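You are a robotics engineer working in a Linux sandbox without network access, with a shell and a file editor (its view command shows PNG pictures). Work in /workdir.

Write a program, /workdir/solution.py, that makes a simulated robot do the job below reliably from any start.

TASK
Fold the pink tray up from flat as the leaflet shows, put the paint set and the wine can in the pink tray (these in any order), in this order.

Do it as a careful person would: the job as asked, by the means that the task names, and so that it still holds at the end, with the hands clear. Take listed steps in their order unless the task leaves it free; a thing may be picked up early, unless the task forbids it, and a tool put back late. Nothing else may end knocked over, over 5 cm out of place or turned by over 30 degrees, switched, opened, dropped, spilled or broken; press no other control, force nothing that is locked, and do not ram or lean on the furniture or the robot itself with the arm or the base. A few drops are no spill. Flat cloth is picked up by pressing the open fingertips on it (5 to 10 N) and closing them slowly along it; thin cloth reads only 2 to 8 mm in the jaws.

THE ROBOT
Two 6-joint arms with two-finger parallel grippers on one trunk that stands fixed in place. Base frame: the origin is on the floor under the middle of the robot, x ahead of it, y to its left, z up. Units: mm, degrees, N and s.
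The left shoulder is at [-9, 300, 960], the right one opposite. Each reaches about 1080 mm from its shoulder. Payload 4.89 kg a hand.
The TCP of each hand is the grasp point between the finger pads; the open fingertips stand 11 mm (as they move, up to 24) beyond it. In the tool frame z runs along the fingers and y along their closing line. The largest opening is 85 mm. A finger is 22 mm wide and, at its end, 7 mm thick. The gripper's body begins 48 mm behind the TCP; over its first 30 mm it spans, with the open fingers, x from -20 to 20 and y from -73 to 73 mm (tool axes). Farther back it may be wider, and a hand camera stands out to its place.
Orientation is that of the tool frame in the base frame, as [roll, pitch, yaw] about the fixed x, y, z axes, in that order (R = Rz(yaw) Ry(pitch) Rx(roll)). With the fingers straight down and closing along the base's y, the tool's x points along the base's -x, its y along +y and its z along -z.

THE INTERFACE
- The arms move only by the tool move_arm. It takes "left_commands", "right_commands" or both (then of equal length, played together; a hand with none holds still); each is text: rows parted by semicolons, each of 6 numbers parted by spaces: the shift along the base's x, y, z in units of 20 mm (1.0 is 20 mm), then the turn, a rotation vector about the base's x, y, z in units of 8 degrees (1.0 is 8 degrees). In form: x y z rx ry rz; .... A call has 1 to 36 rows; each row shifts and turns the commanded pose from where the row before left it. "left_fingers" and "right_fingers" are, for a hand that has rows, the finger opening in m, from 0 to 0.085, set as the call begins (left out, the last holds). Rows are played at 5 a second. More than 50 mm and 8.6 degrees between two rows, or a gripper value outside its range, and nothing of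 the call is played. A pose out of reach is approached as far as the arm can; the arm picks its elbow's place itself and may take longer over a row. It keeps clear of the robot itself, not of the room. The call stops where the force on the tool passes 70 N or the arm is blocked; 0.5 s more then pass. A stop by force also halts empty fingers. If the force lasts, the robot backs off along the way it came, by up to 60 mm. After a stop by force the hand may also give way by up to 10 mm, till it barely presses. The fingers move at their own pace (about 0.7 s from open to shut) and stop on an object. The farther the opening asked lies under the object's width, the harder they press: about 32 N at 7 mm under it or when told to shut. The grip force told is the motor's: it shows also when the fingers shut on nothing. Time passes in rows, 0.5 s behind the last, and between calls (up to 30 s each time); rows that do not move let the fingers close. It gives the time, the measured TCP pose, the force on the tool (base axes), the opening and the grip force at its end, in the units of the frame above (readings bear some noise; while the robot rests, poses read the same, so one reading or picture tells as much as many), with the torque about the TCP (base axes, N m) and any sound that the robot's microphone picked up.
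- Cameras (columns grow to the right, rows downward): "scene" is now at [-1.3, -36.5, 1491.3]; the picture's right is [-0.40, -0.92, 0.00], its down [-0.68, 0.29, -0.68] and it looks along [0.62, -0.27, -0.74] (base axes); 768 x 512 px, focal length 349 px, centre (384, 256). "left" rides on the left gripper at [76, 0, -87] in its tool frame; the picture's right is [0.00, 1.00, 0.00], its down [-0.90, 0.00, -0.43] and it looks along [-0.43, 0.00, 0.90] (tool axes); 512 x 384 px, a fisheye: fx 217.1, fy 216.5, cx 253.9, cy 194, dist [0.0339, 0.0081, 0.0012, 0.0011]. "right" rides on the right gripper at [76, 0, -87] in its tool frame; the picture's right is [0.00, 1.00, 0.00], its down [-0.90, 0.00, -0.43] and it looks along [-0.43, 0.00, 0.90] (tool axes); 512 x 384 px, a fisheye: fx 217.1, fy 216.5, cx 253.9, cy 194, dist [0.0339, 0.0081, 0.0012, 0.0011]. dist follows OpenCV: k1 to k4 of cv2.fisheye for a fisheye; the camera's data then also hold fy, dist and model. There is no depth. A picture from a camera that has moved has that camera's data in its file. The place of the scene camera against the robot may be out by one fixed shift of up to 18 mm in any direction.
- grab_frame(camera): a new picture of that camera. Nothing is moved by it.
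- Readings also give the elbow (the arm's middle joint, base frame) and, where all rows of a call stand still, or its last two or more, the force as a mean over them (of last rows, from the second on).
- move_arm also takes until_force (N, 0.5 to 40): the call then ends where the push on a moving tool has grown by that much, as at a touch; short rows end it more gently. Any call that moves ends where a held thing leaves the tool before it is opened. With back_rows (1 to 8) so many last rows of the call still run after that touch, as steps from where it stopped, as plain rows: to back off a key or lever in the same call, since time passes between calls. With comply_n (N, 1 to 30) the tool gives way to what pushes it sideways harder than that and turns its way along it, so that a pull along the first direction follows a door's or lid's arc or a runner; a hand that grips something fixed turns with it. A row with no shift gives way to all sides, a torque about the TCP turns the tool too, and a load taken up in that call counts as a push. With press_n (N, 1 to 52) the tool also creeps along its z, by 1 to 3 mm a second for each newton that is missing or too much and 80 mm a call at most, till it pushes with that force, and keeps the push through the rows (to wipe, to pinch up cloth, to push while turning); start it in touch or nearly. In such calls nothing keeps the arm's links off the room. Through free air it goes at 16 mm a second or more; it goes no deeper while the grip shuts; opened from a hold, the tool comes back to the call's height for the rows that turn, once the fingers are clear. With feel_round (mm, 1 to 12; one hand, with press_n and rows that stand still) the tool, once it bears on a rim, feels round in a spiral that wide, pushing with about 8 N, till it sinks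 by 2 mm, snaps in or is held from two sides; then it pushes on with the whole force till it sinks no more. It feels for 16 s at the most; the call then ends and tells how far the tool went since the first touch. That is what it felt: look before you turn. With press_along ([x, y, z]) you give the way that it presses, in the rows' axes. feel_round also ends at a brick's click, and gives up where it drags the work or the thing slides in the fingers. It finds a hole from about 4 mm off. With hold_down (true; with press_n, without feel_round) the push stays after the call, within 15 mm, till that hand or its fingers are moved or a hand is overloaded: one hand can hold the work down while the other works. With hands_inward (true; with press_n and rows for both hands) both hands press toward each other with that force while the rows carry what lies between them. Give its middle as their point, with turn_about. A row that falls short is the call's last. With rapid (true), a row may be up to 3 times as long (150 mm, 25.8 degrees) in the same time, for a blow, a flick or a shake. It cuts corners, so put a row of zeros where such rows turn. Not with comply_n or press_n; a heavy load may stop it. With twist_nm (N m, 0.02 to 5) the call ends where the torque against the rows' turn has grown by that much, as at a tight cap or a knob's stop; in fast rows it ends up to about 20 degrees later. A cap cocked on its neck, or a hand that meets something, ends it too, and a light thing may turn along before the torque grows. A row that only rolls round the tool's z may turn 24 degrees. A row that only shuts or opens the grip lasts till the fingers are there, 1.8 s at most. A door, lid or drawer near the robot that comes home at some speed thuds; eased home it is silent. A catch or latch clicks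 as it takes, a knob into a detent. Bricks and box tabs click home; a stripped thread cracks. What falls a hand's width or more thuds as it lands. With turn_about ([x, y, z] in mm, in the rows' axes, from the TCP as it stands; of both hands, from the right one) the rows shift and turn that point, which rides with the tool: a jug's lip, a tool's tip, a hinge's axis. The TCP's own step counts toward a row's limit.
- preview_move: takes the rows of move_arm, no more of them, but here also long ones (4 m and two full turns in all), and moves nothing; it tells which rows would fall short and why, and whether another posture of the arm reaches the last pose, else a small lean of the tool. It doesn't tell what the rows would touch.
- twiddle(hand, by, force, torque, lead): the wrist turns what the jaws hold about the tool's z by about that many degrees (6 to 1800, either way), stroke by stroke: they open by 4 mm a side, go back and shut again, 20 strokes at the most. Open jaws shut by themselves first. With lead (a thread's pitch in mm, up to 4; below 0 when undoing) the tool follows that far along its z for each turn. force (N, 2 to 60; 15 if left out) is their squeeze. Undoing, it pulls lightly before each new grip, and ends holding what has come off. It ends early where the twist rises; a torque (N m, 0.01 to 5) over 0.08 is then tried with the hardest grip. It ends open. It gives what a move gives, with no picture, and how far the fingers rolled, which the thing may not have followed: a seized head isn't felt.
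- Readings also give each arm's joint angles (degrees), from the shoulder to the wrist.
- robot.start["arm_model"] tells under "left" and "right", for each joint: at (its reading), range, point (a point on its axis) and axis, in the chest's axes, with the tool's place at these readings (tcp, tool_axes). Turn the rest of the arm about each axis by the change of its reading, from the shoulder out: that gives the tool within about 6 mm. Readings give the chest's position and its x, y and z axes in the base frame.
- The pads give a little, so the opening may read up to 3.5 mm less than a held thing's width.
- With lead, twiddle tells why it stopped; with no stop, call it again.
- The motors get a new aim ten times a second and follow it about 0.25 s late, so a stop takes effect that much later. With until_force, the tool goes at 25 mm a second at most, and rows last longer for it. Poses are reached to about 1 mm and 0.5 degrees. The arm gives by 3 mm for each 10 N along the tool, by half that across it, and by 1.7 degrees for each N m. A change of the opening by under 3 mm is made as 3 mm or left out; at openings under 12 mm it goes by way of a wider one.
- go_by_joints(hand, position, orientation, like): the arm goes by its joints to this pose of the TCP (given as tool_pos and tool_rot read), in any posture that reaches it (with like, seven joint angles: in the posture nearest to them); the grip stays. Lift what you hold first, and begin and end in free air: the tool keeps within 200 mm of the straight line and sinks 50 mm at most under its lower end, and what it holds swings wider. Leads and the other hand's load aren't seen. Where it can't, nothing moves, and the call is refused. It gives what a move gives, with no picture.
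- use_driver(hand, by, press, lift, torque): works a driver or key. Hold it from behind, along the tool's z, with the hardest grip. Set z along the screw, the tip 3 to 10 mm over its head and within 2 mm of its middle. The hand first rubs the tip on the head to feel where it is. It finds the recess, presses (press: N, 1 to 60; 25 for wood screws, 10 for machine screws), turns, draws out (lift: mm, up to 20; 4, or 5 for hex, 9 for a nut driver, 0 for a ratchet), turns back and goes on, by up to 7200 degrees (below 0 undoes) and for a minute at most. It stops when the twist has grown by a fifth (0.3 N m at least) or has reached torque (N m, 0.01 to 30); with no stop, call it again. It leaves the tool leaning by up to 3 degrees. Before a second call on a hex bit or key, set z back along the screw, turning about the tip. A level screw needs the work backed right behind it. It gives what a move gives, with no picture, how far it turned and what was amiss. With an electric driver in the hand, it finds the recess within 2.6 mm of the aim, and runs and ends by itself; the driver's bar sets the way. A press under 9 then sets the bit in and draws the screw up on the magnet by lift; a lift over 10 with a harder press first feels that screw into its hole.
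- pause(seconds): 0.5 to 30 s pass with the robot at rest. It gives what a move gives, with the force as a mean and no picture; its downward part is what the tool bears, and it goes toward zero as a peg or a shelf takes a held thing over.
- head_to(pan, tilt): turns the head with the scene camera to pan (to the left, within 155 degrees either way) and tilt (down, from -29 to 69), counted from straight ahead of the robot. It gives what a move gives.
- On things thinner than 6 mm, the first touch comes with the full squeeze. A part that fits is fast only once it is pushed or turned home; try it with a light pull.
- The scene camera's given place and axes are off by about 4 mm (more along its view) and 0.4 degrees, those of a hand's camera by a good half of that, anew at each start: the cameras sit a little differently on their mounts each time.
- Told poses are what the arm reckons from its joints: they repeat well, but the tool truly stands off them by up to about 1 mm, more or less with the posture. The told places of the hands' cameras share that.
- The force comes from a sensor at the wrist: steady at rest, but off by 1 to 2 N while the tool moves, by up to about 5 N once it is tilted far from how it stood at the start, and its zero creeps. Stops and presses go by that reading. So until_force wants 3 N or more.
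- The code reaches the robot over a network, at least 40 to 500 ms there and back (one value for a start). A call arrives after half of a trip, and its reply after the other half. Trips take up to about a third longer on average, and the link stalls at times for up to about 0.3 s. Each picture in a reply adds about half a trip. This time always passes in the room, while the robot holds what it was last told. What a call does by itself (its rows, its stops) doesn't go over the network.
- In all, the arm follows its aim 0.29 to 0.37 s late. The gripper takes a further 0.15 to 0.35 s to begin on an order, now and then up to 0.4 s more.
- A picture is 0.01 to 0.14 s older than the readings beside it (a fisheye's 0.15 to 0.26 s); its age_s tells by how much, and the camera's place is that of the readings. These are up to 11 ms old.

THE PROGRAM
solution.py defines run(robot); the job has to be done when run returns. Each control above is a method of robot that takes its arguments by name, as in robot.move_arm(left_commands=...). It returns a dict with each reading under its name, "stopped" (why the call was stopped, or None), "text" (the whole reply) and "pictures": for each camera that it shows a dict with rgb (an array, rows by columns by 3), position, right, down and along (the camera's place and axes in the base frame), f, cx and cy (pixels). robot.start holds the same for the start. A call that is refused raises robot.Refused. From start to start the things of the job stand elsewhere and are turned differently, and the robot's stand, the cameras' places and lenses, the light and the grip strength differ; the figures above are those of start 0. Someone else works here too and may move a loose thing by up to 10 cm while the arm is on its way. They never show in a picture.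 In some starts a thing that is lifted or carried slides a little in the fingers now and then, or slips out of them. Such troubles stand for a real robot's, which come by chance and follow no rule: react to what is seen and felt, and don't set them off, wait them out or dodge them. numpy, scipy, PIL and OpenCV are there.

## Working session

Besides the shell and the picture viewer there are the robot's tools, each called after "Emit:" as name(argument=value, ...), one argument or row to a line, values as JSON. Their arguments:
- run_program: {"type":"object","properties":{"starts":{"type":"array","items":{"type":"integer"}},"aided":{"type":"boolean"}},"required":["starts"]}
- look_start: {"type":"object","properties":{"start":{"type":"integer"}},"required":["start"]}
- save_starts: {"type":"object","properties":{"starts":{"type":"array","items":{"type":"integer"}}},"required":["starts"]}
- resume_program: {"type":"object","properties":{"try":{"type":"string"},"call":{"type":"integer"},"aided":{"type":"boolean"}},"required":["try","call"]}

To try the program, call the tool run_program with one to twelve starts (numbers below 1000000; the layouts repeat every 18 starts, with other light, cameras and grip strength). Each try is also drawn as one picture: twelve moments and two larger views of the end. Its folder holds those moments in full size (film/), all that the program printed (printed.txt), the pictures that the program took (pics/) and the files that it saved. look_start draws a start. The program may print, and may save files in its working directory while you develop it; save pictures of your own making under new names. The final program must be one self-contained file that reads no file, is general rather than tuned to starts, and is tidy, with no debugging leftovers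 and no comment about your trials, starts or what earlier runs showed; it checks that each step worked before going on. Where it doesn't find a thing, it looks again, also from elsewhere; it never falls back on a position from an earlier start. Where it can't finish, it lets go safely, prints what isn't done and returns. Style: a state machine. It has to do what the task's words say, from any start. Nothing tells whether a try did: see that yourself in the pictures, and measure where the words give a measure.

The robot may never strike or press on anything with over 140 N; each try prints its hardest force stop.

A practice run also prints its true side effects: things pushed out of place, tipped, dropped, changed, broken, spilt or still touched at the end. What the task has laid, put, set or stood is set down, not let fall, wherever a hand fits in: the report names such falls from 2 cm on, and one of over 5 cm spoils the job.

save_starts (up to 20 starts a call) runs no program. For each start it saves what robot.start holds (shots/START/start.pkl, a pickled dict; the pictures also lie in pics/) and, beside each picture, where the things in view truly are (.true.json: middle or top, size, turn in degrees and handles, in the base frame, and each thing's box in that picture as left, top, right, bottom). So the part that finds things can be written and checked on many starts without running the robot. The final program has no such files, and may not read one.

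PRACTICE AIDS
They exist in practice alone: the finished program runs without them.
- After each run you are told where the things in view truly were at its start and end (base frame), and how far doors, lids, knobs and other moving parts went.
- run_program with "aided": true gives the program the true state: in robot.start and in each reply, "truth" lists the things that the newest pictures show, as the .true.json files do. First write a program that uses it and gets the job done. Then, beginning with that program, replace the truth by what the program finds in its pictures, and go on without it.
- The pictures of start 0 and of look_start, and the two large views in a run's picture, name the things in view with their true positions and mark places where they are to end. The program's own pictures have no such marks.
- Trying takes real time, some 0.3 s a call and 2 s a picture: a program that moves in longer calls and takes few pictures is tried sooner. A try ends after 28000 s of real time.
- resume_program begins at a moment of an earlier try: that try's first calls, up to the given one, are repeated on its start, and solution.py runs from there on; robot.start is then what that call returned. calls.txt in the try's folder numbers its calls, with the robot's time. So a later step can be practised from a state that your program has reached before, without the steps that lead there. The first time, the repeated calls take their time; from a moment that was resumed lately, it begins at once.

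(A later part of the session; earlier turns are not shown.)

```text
truly, at the start (base frame, mm): pink tray middle [726.0, -87.0, 741.0], turned 138.0 degrees; paint set middle [420.0, -127.0, 758.0], turned 87.0 degrees; pink tray inside top [723.0, -90.0, 742.0], turned 138.0 degrees; wine can middle [921.0, 97.0, 787.0], turned -111.0 degrees; leaflet middle [596.0, 242.0, 873.0], turned -15.0 degrees; pink tray left back ear middle [767.0, -252.0, 741.0], turned to -0.0 degrees (shut 90.0, open 0.0); pink tray right inner wall middle [581.0, 41.0, 741.0], turned to -0.0 degrees (shut 90.0, open 0.0); pink tray back wall middle [662.0, -160.0, 741.0], turned to -0.0 degrees (shut 90.0, open 0.0); pink tray right wall top middle [602.0, 22.0, 741.0], turned to -0.0 degrees (shut 90.0, open 0.0); pink tray right front ear middle [684.0, 77.0, 741.0], turned to -0.0 degrees (shut 90.0, open 0.0); pink tray right outer wall middle [623.0, 4.0, 741.0], turned to 0.0 degrees (shut 90.0, open 0.0); pink tray left outer wall middle [828.0, -178.0, 741.0], turned to 0.0 degrees (shut 90.0, open 0.0); pink tray left wall top middle [850.0, -197.0, 741.0], turned to -0.0 degrees (shut 90.0, open 0.0); pink tray left inner wall middle [871.0, -215.0, 741.0], turned to -0.0 degrees (shut 90.0, open 0.0); pink tray right back ear middle [558.0, -66.0, 741.0], turned to -0.0 degrees (shut 90.0, open 0.0); pink tray front wall middle [790.0, -14.0, 741.0], turned to -0.0 degrees (shut 90.0, open 0.0)
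truly, at the end (base frame, mm): pink tray middle [692.0, -112.0, 741.0], turned 90.0 degrees; paint set middle [692.0, -143.0, 760.0], turned 0.0 degrees; pink tray inside top [688.0, -112.0, 742.0], turned 90.0 degrees; wine can middle [691.0, -61.0, 789.0], turned -111.0 degrees; pink tray left wall top middle [692.0, -221.0, 793.0], turned to 88.6 degrees (shut 90.0, open 0.0); pink tray left outer wall middle [692.0, -223.0, 767.0], turned to 89.5 degrees (shut 90.0, open 0.0); pink tray left inner wall middle [692.0, -218.0, 767.0], turned to 90.6 degrees (shut 90.0, open 0.0); pink tray left back ear middle [653.0, -221.0, 766.0], turned to 89.6 degrees (shut 90.0, open 0.0); pink tray back wall middle [620.0, -112.0, 767.0], turned to 89.5 degrees (shut 90.0, open 0.0); pink tray front wall middle [763.0, -112.0, 767.0], turned to 89.3 degrees (shut 90.0, open 0.0); leaflet middle [596.0, 245.0, 873.0], turned -14.0 degrees; pink tray right wall top middle [691.0, -3.0, 793.0], turned to 88.8 degrees (shut 90.0, open 0.0); pink tray right inner wall middle [691.0, -6.0, 767.0], turned to 90.4 degrees (shut 90.0, open 0.0); pink tray right outer wall middle [691.0, -1.0, 767.0], turned to 89.5 degrees (shut 90.0, open 0.0); pink tray right back ear middle [651.0, -4.0, 766.0], turned to 89.6 degrees (shut 90.0, open 0.0); pink tray right front ear middle [731.0, -3.0, 766.0], turned to 89.6 degrees (shut 90.0, open 0.0)
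truly, parts that move: pink tray left back ear turns from 90 (shut) to 0 (open) degrees: -0 at the start, -28.3 to 148.6 on the way, 89.6 at the end; pink tray right inner wall turns from 90 (shut) to 0 (open) degrees: -0 at the start, -0 to 105.9 on the way, 90.4 at the end; pink tray back wall turns from 90 (shut) to 0 (open) degrees: -0 at the start, -0 to 150.3 on the way, 89.5 at the end; pink tray right wall top turns from 90 (shut) to 0 (open) degrees: -0 at the start, -0 to 101 on the way, 88.8 at the end; pink tray right front ear turns from 90 (shut) to 0 (open) degrees: -0 at the start, -27.7 to 149.8 on the way, 89.6 at the end; pink tray right outer wall turns from 90 (shut) to 0 (open) degrees: 0 at the start, -0.6 to 90.5 on the way, 89.5 at the end; pink tray left outer wall turns from 90 (shut) to 0 (open) degrees: 0 at the start, -1.1 to 90.5 on the way, 89.5 at the end; pink tray left wall top turns from 90 (shut) to 0 (open) degrees: -0 at the start, -0 to 104.1 on the way, 88.6 at the end
The tray is folded and loaded.

start 11: the program ran to its end; ended at 546 s after 236 calls; force stops 0; side effects: none; picture: runs/030_start11/film.png
truly, at the start (base frame, mm): pink tray middle [659.0, -28.0, 741.0], turned 0.0 degrees; paint set middle [327.0, 30.0, 758.0], turned -171.0 degrees; pink tray inside top [659.0, -24.0, 742.0], turned 0.0 degrees; wine can middle [1050.0, 64.0, 787.0], turned -9.0 degrees; leaflet middle [594.0, 277.0, 873.0], turned -21.0 degrees; pink tray left front ear middle [519.0, -125.0, 741.0], turned to -0.0 degrees (shut 90.0, open 0.0); pink tray front wall middle [660.0, -125.0, 741.0], turned to -0.0 degrees (shut 90.0, open 0.0); pink tray back wall middle [658.0, 69.0, 741.0], turned to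 -0.0 degrees (shut 90.0, open 0.0); pink tray left back ear middle [518.0, 67.0, 741.0], turned to -0.0 degrees (shut 90.0, open 0.0); pink tray left outer wall middle [522.0, -29.0, 741.0], turned to 0.0 degrees (shut 90.0, open 0.0); pink tray left wall top middle [493.0, -29.0, 741.0], turned to -0.0 degrees (shut 90.0, open 0.0); pink tray left inner wall middle [465.0, -29.0, 741.0], turned to -0.0 degrees (shut 90.0, open 0.0); pink tray right front ear middle [800.0, -122.0, 741.0], turned to -0.0 degrees (shut 90.0, open 0.0); pink tray right back ear middle [798.0, 69.0, 741.0], turned to -0.0 degrees (shut 90.0, open 0.0); pink tray right outer wall middle [796.0, -27.0, 741.0], turned to 0.0 degrees (shut 90.0, open 0.0)
truly, at the end (base frame, mm): pink tray middle [600.0, -10.0, 741.0], turned 91.0 degrees; paint set middle [602.0, -43.0, 760.0], turned -179.0 degrees; pink tray inside top [596.0, -10.0, 742.0], turned 91.0 degrees; wine can middle [598.0, 38.0, 789.0], turned 1.0 degrees; pink tray left wall top middle [601.0, -119.0, 793.0], turned to 88.7 degrees (shut 90.0, open 0.0); pink tray left outer wall middle [601.0, -121.0, 767.0], turned to 89.5 degrees (shut 90.0, open 0.0); pink tray left inner wall middle [601.0, -116.0, 767.0], turned to 90.5 degrees (shut 90.0, open 0.0); pink tray back wall middle [529.0, -11.0, 767.0], turned to 89.8 degrees (shut 90.0, open 0.0); pink tray front wall middle [671.0, -10.0, 767.0], turned to 89.3 degrees (shut 90.0, open 0.0); leaflet middle [613.0, 301.0, 873.0], turned -14.0 degrees; pink tray right wall top middle [599.0, 98.0, 793.0], turned to 88.6 degrees (shut 90.0, open 0.0); pink tray right inner wall middle [599.0, 95.0, 767.0], turned to 90.6 degrees (shut 90.0, open 0.0); pink tray right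 outer wall middle [598.0, 101.0, 767.0], turned to 89.5 degrees (shut 90.0, open 0.0); pink tray right back ear middle [559.0, 98.0, 766.0], turned to 89.6 degrees (shut 90.0, open 0.0); pink tray right front ear middle [638.0, 99.0, 766.0], turned to 89.6 degrees (shut 90.0, open 0.0)
truly, parts that move: pink tray left front ear turns from 90 (shut) to 0 (open) degrees: -0 at the start, -27.7 to 144.3 on the way, 89.6 at the end; pink tray front wall turns from 90 (shut) to 0 (open) degrees: -0 at the start, -0 to 149.9 on the way, 89.3 at the end; pink tray back wall turns from 90 (shut) to 0 (open) degrees: -0 at the start, -0.1 to 149.9 on the way, 89.8 at the end; pink tray left back ear turns from 90 (shut) to 0 (open) degrees: -0 at the start, -27.7 to 154.2 on the way, 89.6 at the end; pink tray left outer wall turns from 90 (shut) to 0 (open) degrees: 0 at the start, -1.5 to 90.5 on the way, 89.5 at the end; pink tray left wall top turns from 90 (shut) to 0 (open) degrees: -0 at the start, -0 to 104.1 on the way, 88.7 at the end; pink tray left inner wall turns from 90 (shut) to 0 (open) degrees: -0 at the start, -0 to 107.8 on the way, 90.5 at the end; pink tray right front ear turns from 90 (shut) to 0 (open) degrees: -0 at the start, -27.7 to 146.5 on the way, 89.6 at the end
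The tray is folded and loaded.

start 13: the program ran to its end; ended at 625 s after 245 calls; force stops 0; side effects: none; picture: runs/030_start13/film.png
truly, at the start (base frame, mm): pink tray middle [586.0, -61.0, 741.0], turned -146.0 degrees; paint set middle [316.0, -24.0, 758.0], turned -41.0 degrees; pink tray inside top [589.0, -64.0, 742.0], turned -146.0 degrees; wine can middle [1018.0, -12.0, 787.0], turned 153.0 degrees; pink tray left front ear middle [648.0, 97.0, 741.0], turned to -0.0 degrees (shut 90.0, open 0.0); pink tray front wall middle [531.0, 20.0, 741.0], turned to -0.0 degrees (shut 90.0, open 0.0); leaflet middle [790.0, 228.0, 873.0], turned -2.0 degrees; pink tray back wall middle [641.0, -141.0, 741.0], turned to -0.0 degrees (shut 90.0, open 0.0); pink tray right back ear middle [525.0, -219.0, 741.0], turned to -0.0 degrees (shut 90.0, open 0.0); pink tray left outer wall middle [699.0, 17.0, 741.0], turned to 0.0 degrees (shut 90.0, open 0.0); pink tray left wall top middle [723.0, 33.0, 741.0], turned to -0.0 degrees (shut 90.0, open 0.0); pink tray left inner wall middle [746.0, 48.0, 741.0], turned to -0.0 degrees (shut 90.0, open 0.0); pink tray right front ear middle [417.0, -61.0, 741.0], turned to -0.0 degrees (shut 90.0, open 0.0); pink tray left back ear middle [756.0, -60.0, 741.0], turned to -0.0 degrees (shut 90.0, open 0.0); pink tray right outer wall middle [473.0, -138.0, 741.0], turned to 0.0 degrees (shut 90.0, open 0.0); pink tray right wall top middle [450.0, -154.0, 741.0], turned to -0.0 degrees (shut 90.0, open 0.0)
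truly, at the end (base frame, mm): pink tray middle [613.0, -111.0, 741.0], turned -90.0 degrees; paint set middle [614.0, -143.0, 760.0], turned 0.0 degrees; pink tray inside top [617.0, -111.0, 742.0], turned -90.0 degrees; wine can middle [613.0, -61.0, 789.0], turned 139.0 degrees; pink tray right wall top middle [614.0, -220.0, 793.0], turned to 88.7 degrees (shut 90.0, open 0.0); pink tray right outer wall middle [614.0, -222.0, 767.0], turned to 89.5 degrees (shut 90.0, open 0.0); pink tray right inner wall middle [614.0, -217.0, 767.0], turned to 90.5 degrees (shut 90.0, open 0.0); pink tray right front ear middle [574.0, -220.0, 765.0], turned to 89.6 degrees (shut 90.0, open 0.0); pink tray right back ear middle [653.0, -219.0, 766.0], turned to 89.6 degrees (shut 90.0, open 0.0); pink tray front wall middle [542.0, -111.0, 767.0], turned to 90.0 degrees (shut 90.0, open 0.0); pink tray back wall middle [684.0, -110.0, 767.0], turned to 89.3 degrees (shut 90.0, open 0.0); pink tray left wall top middle [612.0, -2.0, 793.0], turned to 88.5 degrees (shut 90.0, open 0.0); pink tray left inner wall middle [612.0, -5.0, 767.0], turned to 90.7 degrees (shut 90.0, open 0.0); pink tray left outer wall middle [612.0, 0.0, 767.0], turned to 89.5 degrees (shut 90.0, open 0.0); pink tray left front ear middle [573.0, -3.0, 765.0], turned to 89.6 degrees (shut 90.0, open 0.0); pink tray left back ear middle [652.0, -2.0, 766.0], turned to 89.6 degrees (shut 90.0, open 0.0)
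truly, parts that move: pink tray left front ear turns from 90 (shut) to 0 (open) degrees: -0 at the start, -27.8 to 139.6 on the way, 89.6 at the end; pink tray front wall turns from 90 (shut) to 0 (open) degrees: -0 at the start, -0.1 to 150.2 on the way, 90 at the end; pink tray back wall turns from 90 (shut) to 0 (open) degrees: -0 at the start, -0 to 150 on the way, 89.3 at the end; pink tray right back ear turns from 90 (shut) to 0 (open) degrees: -0 at the start, -27.7 to 142.1 on the way, 89.6 at the end; pink tray left outer wall turns from 90 (shut) to 0 (open) degrees: 0 at the start, 0 to 90.5 on the way, 89.5 at the end; pink tray left wall top turns from 90 (shut) to 0 (open) degrees: -0 at the start, -0 to 104 on the way, 88.5 at the end; pink tray left inner wall turns from 90 (shut) to 0 (open) degrees: -0 at the start, -0 to 106.9 on the way, 90.7 at the end; pink tray right front ear turns from 90 (shut) to 0 (open) degrees: -0 at the start, -27.8 to 146.1 on the way, 89.6 at the end
While trying to put the wine can in the tray: the right hand stopped in row 12 (right hand): the held thing left the tool; the commanded pose is now the measured one.
The tray is folded and loaded.

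start 14: the program ran to its end; ended at 568 s after 252 calls; force stops 0; side effects: none; picture: runs/030_start14/film.png
truly, at the start (base frame, mm): pink tray middle [664.0, -141.0, 741.0], turned -5.0 degrees; paint set middle [390.0, -216.0, 758.0], turned 73.0 degrees; pink tray inside top [664.0, -137.0, 742.0], turned -5.0 degrees; wine can middle [1076.0, -131.0, 787.0], turned -112.0 degrees; leaflet middle [722.0, 179.0, 873.0], turned -17.0 degrees; pink tray left back ear middle [533.0, -33.0, 741.0], turned to -0.0 degrees (shut 90.0, open 0.0); pink tray back wall middle [673.0, -44.0, 741.0], turned to -0.0 degrees (shut 90.0, open 0.0); pink tray left outer wall middle [527.0, -129.0, 741.0], turned to 0.0 degrees (shut 90.0, open 0.0); pink tray left wall top middle [499.0, -126.0, 741.0], turned to -0.0 degrees (shut 90.0, open 0.0); pink tray right back ear middle [812.0, -59.0, 741.0], turned to -0.0 degrees (shut 90.0, open 0.0); pink tray front wall middle [655.0, -238.0, 741.0], turned to -0.0 degrees (shut 90.0, open 0.0); pink tray left inner wall middle [471.0, -123.0, 741.0], turned to -0.0 degrees (shut 90.0, open 0.0); pink tray right front ear middle [795.0, -249.0, 741.0], turned to -0.0 degrees (shut 90.0, open 0.0); pink tray left front ear middle [516.0, -223.0, 741.0], turned to -0.0 degrees (shut 90.0, open 0.0)
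truly, at the end (base frame, mm): pink tray middle [681.0, -160.0, 741.0], turned 90.0 degrees; paint set middle [685.0, -191.0, 760.0], turned 1.0 degrees; pink tray inside top [677.0, -160.0, 742.0], turned 90.0 degrees; wine can middle [681.0, -109.0, 789.0], turned -102.0 degrees; pink tray left wall top middle [682.0, -268.0, 793.0], turned to 88.6 degrees (shut 90.0, open 0.0); pink tray left outer wall middle [682.0, -271.0, 767.0], turned to 89.5 degrees (shut 90.0, open 0.0); pink tray left inner wall middle [682.0, -265.0, 767.0], turned to 90.6 degrees (shut 90.0, open 0.0); pink tray left front ear middle [722.0, -268.0, 766.0], turned to 89.6 degrees (shut 90.0, open 0.0); pink tray left back ear middle [643.0, -268.0, 766.0], turned to 89.6 degrees (shut 90.0, open 0.0); pink tray front wall middle [753.0, -159.0, 767.0], turned to 89.3 degrees (shut 90.0, open 0.0); pink tray back wall middle [610.0, -160.0, 767.0], turned to 89.8 degrees (shut 90.0, open 0.0); pink tray right wall top middle [681.0, -51.0, 793.0], turned to 88.5 degrees (shut 90.0, open 0.0); pink tray right inner wall middle [681.0, -54.0, 767.0], turned to 90.7 degrees (shut 90.0, open 0.0); pink tray right outer wall middle [681.0, -48.0, 767.0], turned to 89.5 degrees (shut 90.0, open 0.0); pink tray right front ear middle [720.0, -51.0, 766.0], turned to 89.6 degrees (shut 90.0, open 0.0); pink tray right back ear middle [641.0, -51.0, 766.0], turned to 89.6 degrees (shut 90.0, open 0.0)
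truly, parts that move: pink tray left back ear turns from 90 (shut) to 0 (open) degrees: -0 at the start, -30.2 to 148 on the way, 89.6 at the end; pink tray back wall turns from 90 (shut) to 0 (open) degrees: -0 at the start, -0.1 to 150.8 on the way, 89.8 at the end; pink tray left outer wall turns from 90 (shut) to 0 (open) degrees: 0 at the start, -2 to 90.5 on the way, 89.5 at the end; pink tray left wall top turns from 90 (shut) to 0 (open) degrees: -0 at the start, -0 to 104.1 on the way, 88.6 at the end; pink tray right back ear turns from 90 (shut) to 0 (open) degrees: -0 at the start, -30.2 to 146.2 on the way, 89.6 at the end; pink tray front wall turns from 90 (shut) to 0 (open) degrees: -0 at the start, -0 to 150.4 on the way, 89.3 at the end; pink tray left inner wall turns from 90 (shut) to 0 (open) degrees: -0 at the start, -0 to 107.6 on the way, 90.6 at the end; pink tray right front ear turns from 90 (shut) to 0 (open) degrees: -0 at the start, -28.4 to 144.7 on the way, 89.6 at the end
While trying to put the paint set in the tray: the fingers came down on the paint set.
The tray is folded and loaded.

start 16: the program ran to its end; ended at 569 s after 241 calls; force stops 0; side effects: none; picture: runs/030_start16/film.png
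truly, at the start (base frame, mm): pink tray middle [695.0, -141.0, 741.0], turned -157.0 degrees; paint set middle [405.0, -14.0, 758.0], turned 29.0 degrees; pink tray inside top [696.0, -145.0, 742.0], turned -157.0 degrees; wine can middle [1041.0, 35.0, 787.0], turned 67.0 degrees; leaflet middle [733.0, 178.0, 873.0], turned 1.0 degrees; pink tray right back ear middle [603.0, -283.0, 741.0], turned to -0.0 degrees (shut 90.0, open 0.0); pink tray right inner wall middle [517.0, -215.0, 741.0], turned to -0.0 degrees (shut 90.0, open 0.0); pink tray right wall top middle [542.0, -205.0, 741.0], turned to -0.0 degrees (shut 90.0, open 0.0); pink tray right outer wall middle [569.0, -194.0, 741.0], turned to 0.0 degrees (shut 90.0, open 0.0); pink tray back wall middle [732.0, -230.0, 741.0], turned to -0.0 degrees (shut 90.0, open 0.0); pink tray right front ear middle [529.0, -107.0, 741.0], turned to -0.0 degrees (shut 90.0, open 0.0); pink tray front wall middle [657.0, -51.0, 741.0], turned to -0.0 degrees (shut 90.0, open 0.0); pink tray left front ear middle [787.0, 1.0, 741.0], turned to -0.0 degrees (shut 90.0, open 0.0)
truly, at the end (base frame, mm): pink tray middle [713.0, -161.0, 741.0], turned -91.0 degrees; paint set middle [714.0, -193.0, 760.0], turned 0.0 degrees; pink tray inside top [717.0, -161.0, 742.0], turned -91.0 degrees; wine can middle [715.0, -111.0, 789.0], turned 67.0 degrees; pink tray right wall top middle [711.0, -270.0, 793.0], turned to 88.4 degrees (shut 90.0, open 0.0); pink tray right outer wall middle [711.0, -272.0, 767.0], turned to 89.5 degrees (shut 90.0, open 0.0); pink tray right inner wall middle [711.0, -267.0, 767.0], turned to 90.8 degrees (shut 90.0, open 0.0); pink tray right back ear middle [750.0, -271.0,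 766.0], turned to 89.6 degrees (shut 90.0, open 0.0); pink tray right front ear middle [672.0, -269.0, 765.0], turned to 89.6 degrees (shut 90.0, open 0.0); pink tray back wall middle [785.0, -163.0, 767.0], turned to 89.3 degrees (shut 90.0, open 0.0); pink tray front wall middle [642.0, -160.0, 767.0], turned to 90.1 degrees (shut 90.0, open 0.0); pink tray left wall top middle [716.0, -52.0, 793.0], turned to 88.5 degrees (shut 90.0, open 0.0); pink tray left inner wall middle [716.0, -55.0, 767.0], turned to 90.7 degrees (shut 90.0, open 0.0); pink tray left outer wall middle [716.0, -50.0, 767.0], turned to 89.5 degrees (shut 90.0, open 0.0); pink tray left back ear middle [755.0, -54.0, 766.0], turned to 89.6 degrees (shut 90.0, open 0.0); pink tray left front ear middle [676.0, -52.0, 765.0], turned to 89.6 degrees (shut 90.0, open 0.0)
truly, parts that move: pink tray right back ear turns from 90 (shut) to 0 (open) degrees: -0 at the start, -27.7 to 144.1 on the way, 89.6 at the end; pink tray right inner wall turns from 90 (shut) to 0 (open) degrees: -0 at the start, -0 to 107.3 on the way, 90.8 at the end; pink tray right wall top turns from 90 (shut) to 0 (open) degrees: -0 at the start, -0 to 104.2 on the way, 88.4 at the end; pink tray right outer wall turns from 90 (shut) to 0 (open) degrees: 0 at the start, -1.8 to 90.5 on the way, 89.5 at the end; pink tray back wall turns from 90 (shut) to 0 (open) degrees: -0 at the start, -0 to 150.1 on the way, 89.3 at the end; pink tray right front ear turns from 90 (shut) to 0 (open) degrees: -0 at the start, -32.8 to 148.4 on the way, 89.6 at the end; pink tray front wall turns from 90 (shut) to 0 (open) degrees: -0 at the start, -0.1 to 151.3 on the way, 90.1 at the end; pink tray left front ear turns from 90 (shut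) to 0 (open) degrees: -0 at the start, -32.8 to 144.6 on the way, 89.6 at the end
The tray is folded and loaded.

start 17: the program ran to its end; ended at 517 s after 222 calls; force stops 0; side effects: none; picture: runs/030_start17/film.png
truly, at the start (base frame, mm): pink tray middle [680.0, 31.0, 741.0], turned -42.0 degrees; paint set middle [393.0, -11.0, 758.0], turned -48.0 degrees; pink tray inside top [682.0, 34.0, 742.0], turned -42.0 degrees; wine can middle [994.0, -19.0, 787.0], turned 103.0 degrees; leaflet middle [730.0, 354.0, 873.0], turned -13.0 degrees; pink tray left back ear middle [639.0, 195.0, 741.0], turned to -0.0 degrees (shut 90.0, open 0.0); pink tray left inner wall middle [536.0, 160.0, 741.0], turned to -0.0 degrees (shut 90.0, open 0.0); pink tray left wall top middle [557.0, 141.0, 741.0], turned to -0.0 degrees (shut 90.0, open 0.0); pink tray left outer wall middle [578.0, 122.0, 741.0], turned to 0.0 degrees (shut 90.0, open 0.0); pink tray right front ear middle [721.0, -134.0, 741.0], turned to -0.0 degrees (shut 90.0, open 0.0); pink tray back wall middle [744.0, 103.0, 741.0], turned to -0.0 degrees (shut 90.0, open 0.0); pink tray left front ear middle [512.0, 53.0, 741.0], turned to -0.0 degrees (shut 90.0, open 0.0); pink tray front wall middle [615.0, -42.0, 741.0], turned to -0.0 degrees (shut 90.0, open 0.0); pink tray right outer wall middle [782.0, -60.0, 741.0], turned to 0.0 degrees (shut 90.0, open 0.0); pink tray right wall top middle [803.0, -79.0, 741.0], turned to -0.0 degrees (shut 90.0, open 0.0); pink tray right inner wall middle [824.0, -98.0, 741.0], turned to -0.0 degrees (shut 90.0, open 0.0)
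truly, at the end (base frame, mm): pink tray middle [671.0, -12.0, 741.0], turned 90.0 degrees; paint set middle [675.0, -45.0, 760.0], turned -180.0 degrees; pink tray inside top [667.0, -12.0, 742.0], turned 90.0 degrees; wine can middle [670.0, 38.0, 789.0], turned 112.0 degrees; pink tray left wall top middle [671.0, -121.0, 793.0], turned to 88.6 degrees (shut 90.0, open 0.0); pink tray left outer wall middle [671.0, -123.0, 767.0], turned to 89.5 degrees (shut 90.0, open 0.0); pink tray left inner wall middle [671.0, -118.0, 767.0], turned to 90.6 degrees (shut 90.0, open 0.0); pink tray left back ear middle [632.0, -121.0, 766.0], turned to 89.6 degrees (shut 90.0, open 0.0); pink tray left front ear middle [711.0, -120.0, 766.0], turned to 89.6 degrees (shut 90.0, open 0.0); pink tray back wall middle [600.0, -12.0, 767.0], turned to 89.7 degrees (shut 90.0, open 0.0); pink tray front wall middle [742.0, -12.0, 767.0], turned to 89.3 degrees (shut 90.0, open 0.0); pink tray right wall top middle [670.0, 97.0, 793.0], turned to 88.5 degrees (shut 90.0, open 0.0); pink tray right inner wall middle [670.0, 94.0, 767.0], turned to 90.7 degrees (shut 90.0, open 0.0); pink tray right outer wall middle [670.0, 99.0, 767.0], turned to 89.5 degrees (shut 90.0, open 0.0); pink tray right back ear middle [631.0, 97.0, 766.0], turned to 89.6 degrees (shut 90.0, open 0.0); pink tray right front ear middle [710.0, 97.0, 766.0], turned to 89.6 degrees (shut 90.0, open 0.0)
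truly, parts that move: pink tray left back ear turns from 90 (shut) to 0 (open) degrees: -0 at the start, -27.7 to 143.9 on the way, 89.6 at the end; pink tray left inner wall turns from 90 (shut) to 0 (open) degrees: -0 at the start, -0 to 106.1 on the way, 90.6 at the end; pink tray left wall top turns from 90 (shut) to 0 (open) degrees: -0 at the start, -0 to 103.9 on the way, 88.6 at the end; pink tray left outer wall turns from 90 (shut) to 0 (open) degrees: 0 at the start, -1.1 to 90.5 on the way, 89.5 at the end; pink tray right front ear turns from 90 (shut) to 0 (open) degrees: -0 at the start, -28.3 to 145.2 on the way, 89.6 at the end; pink tray back wall turns from 90 (shut) to 0 (open) degrees: -0 at the start, -0.1 to 149.5 on the way, 89.7 at the end; pink tray left front ear turns from 90 (shut) to 0 (open) degrees: -0 at the start, -28.3 to 139.7 on the way, 89.6 at the end; pink tray front wall turns from 90 (shut) to 0 (open) degrees: -0 at the start, -0 to 150.3 on the way, 89.3 at the end
The tray is folded and loaded.
```

```bash
cd /workdir; for s in 6 8; do echo == $s; grep -vE "fit match|grab_frame|STATE|TRUE" runs/030_start$s/log.txt | cut -c1-150 | sed -n '7,42p' | head -$([ $s = 6 ] && echo 36 || echo 14); done; grep TABLE runs/030_*/log.txt | awk '{printf $3" "}'
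```

```text
== 6
  TABLE 741.3
   #11 t24 HOOK/survey/fly r 13 [626.5, -490.4, 980.6] [180.0, 0.0, 180.0] F [-0.0, -1.0, 0.0] g 84.8 j6 -21  
  EDGE 1.3s ([746.0, -347.0, 741.0], np.float64(0.0))
  LEAFLET 1.2s ([623.0, 179.0, 741.0], np.float64(-13.75)) true ([626.0, 177.0, 873.0], -14.0)
  PAINT 2.6s ([389.0, -169.0, 741.0], 42) true ([391.0, -169.0, 758.0], 42.0)
  CAN 0.1s [1007.0, -246.0, 741.0] true ([1006.0, -242.0, 787.0], -49.0)
   #13 t33 look/view_from_above/fly r 9 [777.8, -206.6, 911.1] [-180.0, -0.0, 123.0] F [-0.0, -0.0, 0.0] g 84.8 j6 63  
  READ 0.1s [746.7, -160.5, 741.3, 33.4] [0, 0, 0, 0, 0, 0, 0, 0, 0, 0, 0, 0]
  STATION [672.0, -285.0, 741.0] inset 62
  PUSH 0.7s [767.0, -285.0, 741.0, 16.0] clear -22
   #15 t39 HOOK/slide/fly r 18 [738.9, 2.8, 762.8] [-180.0, -0.0, -56.0] F [-0.0, -0.0, 0.0] g 84.8 j6 -101  
   #16 t41 HOOK/slide/probe r 8 [739.0, 2.9, 751.9] [-180.0, -0.0, -56.0] F [-1.0, -0.0, 1.0] g 84.8 j6 -101  STOP stopped in row 6 (right hand): the 
   #17 t45 HOOK/slide/move r 19 [809.5, -133.4, 751.8] [180.0, 0.0, -74.0] F [-1.0, 2.0, 3.0] g 85.2 j6 -95  
      TRUTH moved wine can [1006.0, -242.0, 787.0] -> [1029.0, -275.0, 787.0] yaw -50.0 tilt 0
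   #18 t46 HOOK/slide/move r 1 [808.9, -131.0, 762.1] [180.0, 0.0, -74.0] F [0.0, -0.0, -0.0] g 84.8 j6 -94  
   #19 t51 look/view_from_above/fly r 18 [783.0, -340.6, 910.7] [180.0, 0.0, 106.0] F [-0.0, -0.0, -0.0] g 84.8 j6 70  
  READ 0.6s [800.4, -298.8, 741.3, 28.1] [0, 0, 0, 0, 0, 0, 0, 0, 0, 0, 0, 0]
  STATION [670.0, -285.0, 741.0] inset 62
  PUSH 0.9s [800.0, -293.0, 741.0, 16.0] clear -48
   #21 t57 HOOK/slide/fly r 19 [818.2, -128.6, 762.1] [-180.0, 0.0, -62.0] F [-1.0, 0.0, 0.0] g 84.8 j6 -107  
   #22 t59 HOOK/slide/probe r 8 [818.7, -128.6, 751.9] [180.0, 0.0, -62.0] F [0.0, -0.0, 2.0] g 84.8 j6 -107  STOP stopped in row 6 (right hand): the 
   #23 t62 HOOK/slide/move r 7 [854.5, -138.3, 752.0] [180.0, 0.0, -74.0] F [-2.0, 1.0, 3.0] g 85.2 j6 -96  
      TRUTH moved wine can [1029.0, -275.0, 787.0] -> [1045.0, -297.0, 787.0] yaw -53.0 tilt 0
   #24 t63 HOOK/slide/move r 1 [853.5, -135.2, 762.7] [180.0, 0.0, -74.0] F [-1.0, -0.0, -0.0] g 84.8 j6 -96  
   #25 t67 look/view_from_above/fly r 18 [815.4, -347.2, 910.2] [180.0, 0.0, 106.0] F [-1.0, -0.0, 0.0] g 84.8 j6 69  
  READ 0.2s [818.1, -306.0, 741.3, 24.6] [0, 0, 0, 0, 0, 0, 0, 0, 0, 0, 0, 0]
   #27 t71 hold_down/stand_by/fly r 10 [818.4, -505.9, 911.6] [-180.0, 0.0, 180.0] F [-0.0, -0.0, -0.0] g 84.8 j6 -16  
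   #28 t75 walls/hold_down/fly l 17 [799.6, -279.9, 828.4] [150.0, 21.0, 78.0] F [-1.0, -0.0, 1.0] g 0.0 j6 -60  
   #29 t79 walls/hold_down/probe l 14 [799.6, -279.9, 765.9] [150.0, 21.0, 78.0] F [-1.0, -1.0, 3.0] g 0.0 j6 -60  STOP stopped in row 14 (left hand):
   #30 t80 walls/hold_down/move l 4 [799.6, -279.5, 764.1] [149.0, 21.0, 78.0] F [-5.0, 3.0, 23.0] g 0.0 j6 -60  
   #32 t84 walls/raise_flap/fly r 9 [884.2, -496.6, 854.1] [145.0, -3.0, -160.0] F [1.0, -0.0, 2.0] g 0.0 j6 -46  
TROUBLE the right hand did not get to its place
   #33 t86 clear_hands/stand_by/fly r 7 [817.7, -505.8, 911.6] [180.0, 0.0, 180.0] F [-0.0, -0.0, -0.0] g 85.2 j6 -16  
   #34 t88 clear_hands/let_go/move l 4 [769.3, -250.7, 804.6] [150.0, 21.0, 78.0] F [-1.0, -0.0, 2.0] g 0.0 j6 -60  
   #35 t92 clear_hands/park_left/fly l 17 [480.1, 330.5, 1074.5] [180.0, -0.0, 90.0] F [-0.0, -0.0, 0.0] g 0.0 j6 -96  
   #36 t96 look/view_from_above/fly r 9 [841.9, -357.1, 911.0] [180.0, -0.0, 115.0] F [-1.0, -1.0, -0.0] g 85.2 j6 60  
== 8
  TABLE 740.6
   #11 t23 HOOK/survey/fly r 13 [642.9, -319.8, 980.2] [-180.0, 0.0, 180.0] F [-0.0, 1.0, -0.0] g 85.1 j6 -3  
  EDGE 1.6s ([763.0, -146.0, 741.0], np.float64(0.0))
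  LEAFLET 1.5s ([592.0, 284.0, 741.0], np.float64(8.25)) true ([593.0, 283.0, 873.0], 9.0)
  PAINT 2.6s ([415.0, -28.0, 741.0], 300) true ([417.0, -28.0, 758.0], -59.0)
  CAN 0.2s [1035.0, 126.0, 741.0] true ([1033.0, 124.0, 787.0], -49.0)
   #13 t32 look/view_from_above/fly r 9 [787.7, -39.6, 910.4] [-180.0, 0.0, 117.0] F [0.0, 0.0, 0.0] g 85.1 j6 81  
  READ 0.1s [762.6, 10.5, 740.6, 26.5] [0, 0, 0, 0, 0, 0, 0, 0, 0, 0, 0, 0]
  STATION [763.0, -84.0, 741.0] inset 62
  PUSH 0.9s [793.0, -84.0, 741.0, 0.0] clear 31
   #15 t37 HOOK/slide/fly r 18 [772.2, 156.4, 856.7] [-180.0, 0.0, -77.0] F [0.0, 0.0, -0.0] g 85.1 j6 -72  
TROUBLE the right hand did not get to its place
   #16 t40 clear_hands/stand_by/fly r 12 [762.5, -190.5, 910.3] [180.0, -0.0, 180.0] F [-0.0, 1.0, -0.0] g 85.1 j6 8  
   #17 t42 look/view_from_above/fly r 9 [787.6, -38.8, 910.5] [180.0, -0.0, 116.0] F [0.0, -0.0, -0.0] g 85.1 j6 82  
740.1 740.5 740.6 740.2 740.2 740.5 739.8 740.5 741.3 739.4 740.6 740.3 
```

```bash
cd /workdir; for s in 4 9 11; do echo == $s; grep -E "LEAFLET" runs/030_start$s/log.txt; grep -B1 -E "TRUTH moved leaflet" runs/030_start$s/log.txt | grep -v '^--' | cut -c1-150 | head -8; done; for s in 1 3 4 7 9 11 13 14 16 17; do echo $s $(grep -E "STATION" runs/030_start$s/log.txt | tail -1) $(grep CANGRIP runs/030_start$s/log.txt | cut -d' ' -f5-) ends $(grep -c "STATE end_walls" runs/030_start$s/log.txt); done
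```

```text
== 4
  LEAFLET 1.5s ([678.0, 273.0, 740.0], np.float64(-2.5)) true ([674.0, 272.0, 873.0], -2.0)
      TRUTH moved wine can [999.0, 53.0, 788.0] -> [696.0, -9.0, 863.0] yaw 91.0 tilt 0
      TRUTH moved leaflet [674.0, 272.0, 873.0] -> [674.0, 277.0, 873.0] yaw -3.0 tilt 0
== 9
  LEAFLET 1.5s ([594.0, 245.0, 740.0], np.float64(-14.5)) true ([596.0, 242.0, 873.0], -15.0)
== 11
  LEAFLET 1.5s ([592.0, 278.0, 741.0], np.float64(-20.75)) true ([594.0, 277.0, 873.0], -21.0)
   #220 t513 look/park_left/fly l 14 [479.4, 329.8, 1089.6] [180.0, -0.0, 90.0] F [-0.0, -0.0, -0.0] g 85.1 j6 -96  
      TRUTH moved leaflet [594.0, 277.0, 873.0] -> [613.0, 301.0, 873.0] yaw -14.0 tilt 0
1 STATION [709.0, -191.0, 740.0] inset 62 right [2.0, 26.0, 0.0] right [2.0, 30.0, 0.0] right [3.0, 50.0, 6.0] right [3.0, 26.0, 0.0] right [3.0, 26.0, 0.0] ends 4
3 STATION [701.0, -85.0, 740.0] inset 62 left [-17.0, 34.0, 0.0] left [-17.0, 34.0, 0.0] ends 4
4 STATION [698.0, -135.0, 740.0] inset 62 left [-11.0, 30.0, 0.0] left [-11.0, 30.0, 0.0] ends 4
7 STATION [742.0, -137.0, 739.0] inset 62 left [2.0, 34.0, 0.0] left [2.0, 34.0, 0.0] ends 4
9 STATION [693.0, -185.0, 740.0] inset 62 right [31.0, 30.0, 0.0] right [31.0, 30.0, 0.0] ends 4
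11 STATION [599.0, -98.0, 741.0] inset 50 left [10.0, 42.0, 21.0] left [10.0, 42.0, 21.0] right [26.0, 38.0, 0.0] right [26.0, 38.0, 0.0] ends 4
13 STATION [613.0, -186.0, 741.0] inset 62 right [23.0, 46.0, 0.0] right [23.0, 46.0, 0.0] right [23.0, 18.0, 0.0] right [23.0, 18.0, 0.0] right [23.0, 18.0, 0.0] right [26.0, 10.0, 0.0] ends 4
14 STATION [681.0, -234.0, 740.0] inset 62 right [16.0, 50.0, 0.0] right [16.0, 50.0, 0.0] right [16.0, 22.0, 0.0] right [16.0, 22.0, 0.0] ends 4
16 STATION [710.0, -234.0, 740.0] inset 62 right [25.0, 50.0, 12.0] right [25.0, 50.0, 12.0] right [25.0, 30.0, 0.0] right [25.0, 30.0, 0.0] ends 4
17 STATION [671.0, -86.0, 740.0] inset 62 right [23.0, 34.0, 0.0] right [23.0, 34.0, 0.0] ends 4
```

```bash
cd /workdir; for s in 4 11; do echo == $s; awk '/STATE load_can/,/STATE check/' runs/030_start$s/log.txt | grep -vE "fit match|grab_frame|TRUE|READ" | cut -c1-160 | head -24; done; echo; grep -E " l [0-9]" runs/030_start9/log.txt | grep -E "fly" | cut -c1-140 | head -5;  grep -E "PUSH|slide/" runs/030_start9/log.txt | cut -c1-150
```

```text
== 4
STATE load_can after call 207 t509
  CANGRIP 0.7s left [-11.0, 30.0, 0.0]
   #208 t513 make_way_for/stand_by/fly r 7 [697.6, -261.4, 910.8] [-180.0, 0.0, 180.0] F [-0.0, 0.0, 0.0] g 85.2 j6 2  
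   #209 t517 load_can/locate_can/fly l 12 [873.6, 78.4, 910.3] [-180.0, 25.0, 169.0] F [-1.0, 2.0, 1.0] g 84.8 j6 3  
  CAN 0.1s [1002.0, 53.0, 740.0] true ([999.0, 54.0, 787.0], 112.0)
  CANGRIP 0.6s left [-11.0, 30.0, 0.0]
   #211 t520 make_way_for/stand_by/fly r 5 [697.4, -261.1, 910.9] [-180.0, 0.0, 180.0] F [-0.0, 0.0, -0.0] g 85.2 j6 2  
   #212 t522 load_can/locate_can/fly l 6 [940.6, 65.8, 855.7] [-180.0, 30.0, 169.0] F [-1.0, 1.0, 1.0] g 84.8 j6 2  
  CAN 0.1s [1002.0, 53.0, 740.0] true ([999.0, 54.0, 787.0], 112.0)
   #214 t525 HOOK/load_can/move l 9 [1001.2, 52.2, 815.6] [-180.0, 30.0, 169.0] F [-1.0, 1.0, 1.0] g 84.8 j6 2  
   #215 t527 load_can/take/grip l 1 [1002.0, 52.4, 815.8] [-180.0, 30.0, 169.0] F [-2.0, 2.0, 3.0] g 52.8 j6 2  
   #216 t532 load_can/put_in_tray/move l 16 [699.3, -10.8, 891.1] [-180.0, 30.0, 149.0] F [-1.0, 2.0, -1.0] g 52.8 j6 -8  
      TRUTH moved wine can [999.0, 53.0, 788.0] -> [696.0, -9.0, 863.0] yaw 91.0 tilt 0
      TRUTH moved leaflet [674.0, 272.0, 873.0] -> [674.0, 277.0, 873.0] yaw -3.0 tilt 0
   #217 t533 put_in_tray/set_down/move l 5 [699.5, -10.6, 839.4] [-180.0, 30.0, 149.0] F [-1.0, 2.0, -0.0] g 52.8 j6 -8  
      TRUTH moved wine can [696.0, -9.0, 863.0] -> [697.0, -9.0, 811.0] yaw 91.0 tilt 0
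   #218 t536 put_in_tray/set_down/probe l 16 [699.3, -11.1, 817.5] [-180.0, 30.0, 149.0] F [-1.0, 2.0, 2.0] g 52.8 j6 -8  STOP stopped in row 12 (left hand): th
      TRUTH moved wine can [697.0, -9.0, 811.0] -> [697.0, -9.0, 789.0] yaw 91.0 tilt 0
   #219 t538 HOOK/load_can/grip l 1 [699.3, -11.1, 817.6] [-180.0, 30.0, 149.0] F [-0.0, 2.0, 2.0] g 85.2 j6 -8  
   #220 t540 HOOK/load_can/move l 6 [675.9, 3.8, 915.3] [-180.0, 30.0, 149.0] F [-1.0, 1.0, 0.0] g 85.2 j6 -8  
STATE load_can after call 220 t540
   #221 t543 look/park_left/fly l 11 [480.2, 330.6, 1090.4] [180.0, 0.0, 90.0] F [1.0, -1.0, -1.0] g 85.2 j6 -96  
   #222 t545 look/view_from_above/fly r 7 [754.2, -61.8, 910.5] [-180.0, 0.0, 180.0] F [-0.0, 0.0, -0.0] g 85.2 j6 18  
  CANTOP True
== 11
STATE load_can after call 207 t485
  CANGRIP 0.4s left [10.0, 42.0, 21.0]
   #208 t488 make_way_for/stand_by/fly r 7 [598.0, -211.5, 910.7] [180.0, 0.0, 180.0] F [1.0, 0.0, 0.0] g 85.1 j6 8  
   #209 t492 load_can/locate_can/fly l 12 [922.3, 37.9, 909.7] [180.0, 26.0, -170.0] F [-1.0, 1.0, -1.0] g 85.1 j6 27  
  CAN 0.1s [1053.0, 65.0, 741.0] true ([1050.0, 64.0, 787.0], -9.0)
  CANGRIP 0.4s left [10.0, 42.0, 21.0]
   #211 t495 make_way_for/stand_by/fly r 5 [599.5, -211.3, 910.3] [-180.0, 0.0, 180.0] F [-0.0, -0.0, 0.0] g 85.1 j6 8  
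   #212 t497 load_can/locate_can/fly l 6 [991.3, 53.6, 855.5] [-180.0, 42.0, -170.0] F [-1.0, 2.0, -0.0] g 85.1 j6 22  
  CAN 0.1s [1055.0, 66.0, 741.0] true ([1050.0, 64.0, 787.0], -9.0)
   #214 t500 HOOK/load_can/move l 9 [1032.9, 62.0, 813.5] [180.0, 42.0, -170.0] F [-1.0, 2.0, -1.0] g 85.1 j6 21  
   #215 t502 load_can/take/grip l 1 [1032.9, 61.7, 813.8] [180.0, 42.0, -170.0] F [-1.0, 1.0, 2.0] g 52.9 j6 21  
   #216 t505 HOOK/load_can/move l 11 [961.6, 27.3, 816.4] [180.0, 42.0, -169.0] F [-0.0, 2.0, -2.0] g 52.9 j6 24  
      TRUTH moved wine can [1050.0, 65.0, 788.0] -> [979.0, 31.0, 790.0] yaw -9.0 tilt 0
   #217 t506 HOOK/load_can/probe l 7 [962.0, 27.1, 813.8] [-180.0, 42.0, -169.0] F [-0.0, 2.0, -1.0] g 52.9 j6 24  STOP stopped in row 5 (left hand): the force 
   #218 t508 HOOK/load_can/grip l 1 [962.0, 27.1, 813.8] [-180.0, 42.0, -169.0] F [-1.0, 2.0, -1.0] g 85.1 j6 24  
   #219 t510 HOOK/load_can/move l 6 [925.0, 20.6, 904.7] [-180.0, 42.0, -169.0] F [-1.0, 3.0, -2.0] g 85.1 j6 26  
STATE load_can after call 219 t510
   #220 t513 look/park_left/fly l 14 [479.4, 329.8, 1089.6] [180.0, -0.0, 90.0] F [-0.0, -0.0, -0.0] g 85.1 j6 -96  
      TRUTH moved leaflet [594.0, 277.0, 873.0] -> [613.0, 301.0, 873.0] yaw -14.0 tilt 0
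   #221 t516 look/view_from_above/fly r 7 [655.0, -10.2, 910.4] [180.0, 0.0, -180.0] F [0.0, 0.0, -0.0] g 85.1 j6 23  
  CANGRIP 0.7s right [26.0, 38.0, 0.0]
   #223 t519 load_can/locate_can/fly r 8 [866.3, -26.1, 910.3] [-180.0, 25.0, -154.0] F [-1.0, -1.0, 0.0] g 85.1 j6 -9  
  CAN 0.1s [980.0, 28.0, 741.0] true ([979.0, 31.0, 787.0], -9.0)
  CANGRIP 0.8s right [26.0, 38.0, 0.0]

   #1 t3 survey/park_left/fly l 11 [480.0, 330.0, 1089.8] [180.0, 0.0, 90.0] F [0.0, -0.0, -1.0] g 85.3 j6 -96  
   #30 t65 walls/hold_down/fly l 15 [691.4, -167.3, 825.3] [180.0, 0.0, 90.0] F [1.0, -0.0, -0.0] g 0.0 j6 -56  
   #39 t92 release/park_left/fly l 16 [479.6, 329.8, 1076.9] [180.0, 0.0, 90.0] F [0.0, -0.0, -1.0] g 0.0 j6 -96  
   #51 t123 walls/hold_down/fly l 15 [690.6, -164.6, 825.3] [180.0, 0.0, 90.0] F [0.0, 0.0, 0.0] g 0.0 j6 -56  
   #60 t150 release/park_left/fly l 16 [479.4, 329.9, 1076.6] [180.0, 0.0, 90.0] F [1.0, -0.0, -0.0] g 0.0 j6 -96  
  PUSH 0.9s [675.0, -185.0, 740.0, -16.0] clear 13
   #15 t36 HOOK/slide/fly r 7 [756.1, 74.8, 762.1] [180.0, 0.0, -131.0] F [-1.0, -2.0, 4.0] g 85.7 j6 -22  
   #16 t37 HOOK/slide/probe r 8 [756.4, 74.7, 759.6] [180.0, 0.0, -131.0] F [-0.0, -1.0, 0.0] g 85.3 j6 -22  STOP stopped in row 3 (right hand): the f
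   #17 t42 HOOK/slide/move r 19 [632.8, -33.1, 752.6] [180.0, 0.0, -106.0] F [0.0, 1.0, 2.0] g 85.3 j6 -52  
   #18 t43 HOOK/slide/move r 1 [632.5, -30.0, 763.7] [180.0, 0.0, -106.0] F [-0.0, -0.0, 0.0] g 85.3 j6 -51  
  PUSH 0.9s [686.0, -185.0, 740.0, -16.0] clear 21
   #23 t51 HOOK/slide/fly r 7 [686.0, 16.0, 760.7] [180.0, 0.0, -112.0] F [-0.0, 0.0, 1.0] g 85.3 j6 -43  
   #24 t53 HOOK/slide/probe r 8 [686.0, 16.0, 750.6] [180.0, 0.0, -112.0] F [0.0, -0.0, 2.0] g 85.3 j6 -43  STOP stopped in row 6 (right hand): the fo
   #25 t55 HOOK/slide/move r 7 [655.7, -36.2, 750.6] [180.0, 0.0, -106.0] F [0.0, 1.0, 3.0] g 85.3 j6 -52  
   #26 t56 HOOK/slide/move r 1 [656.4, -33.5, 761.1] [180.0, 0.0, -106.0] F [-0.0, -0.0, 0.0] g 85.3 j6 -52  
```

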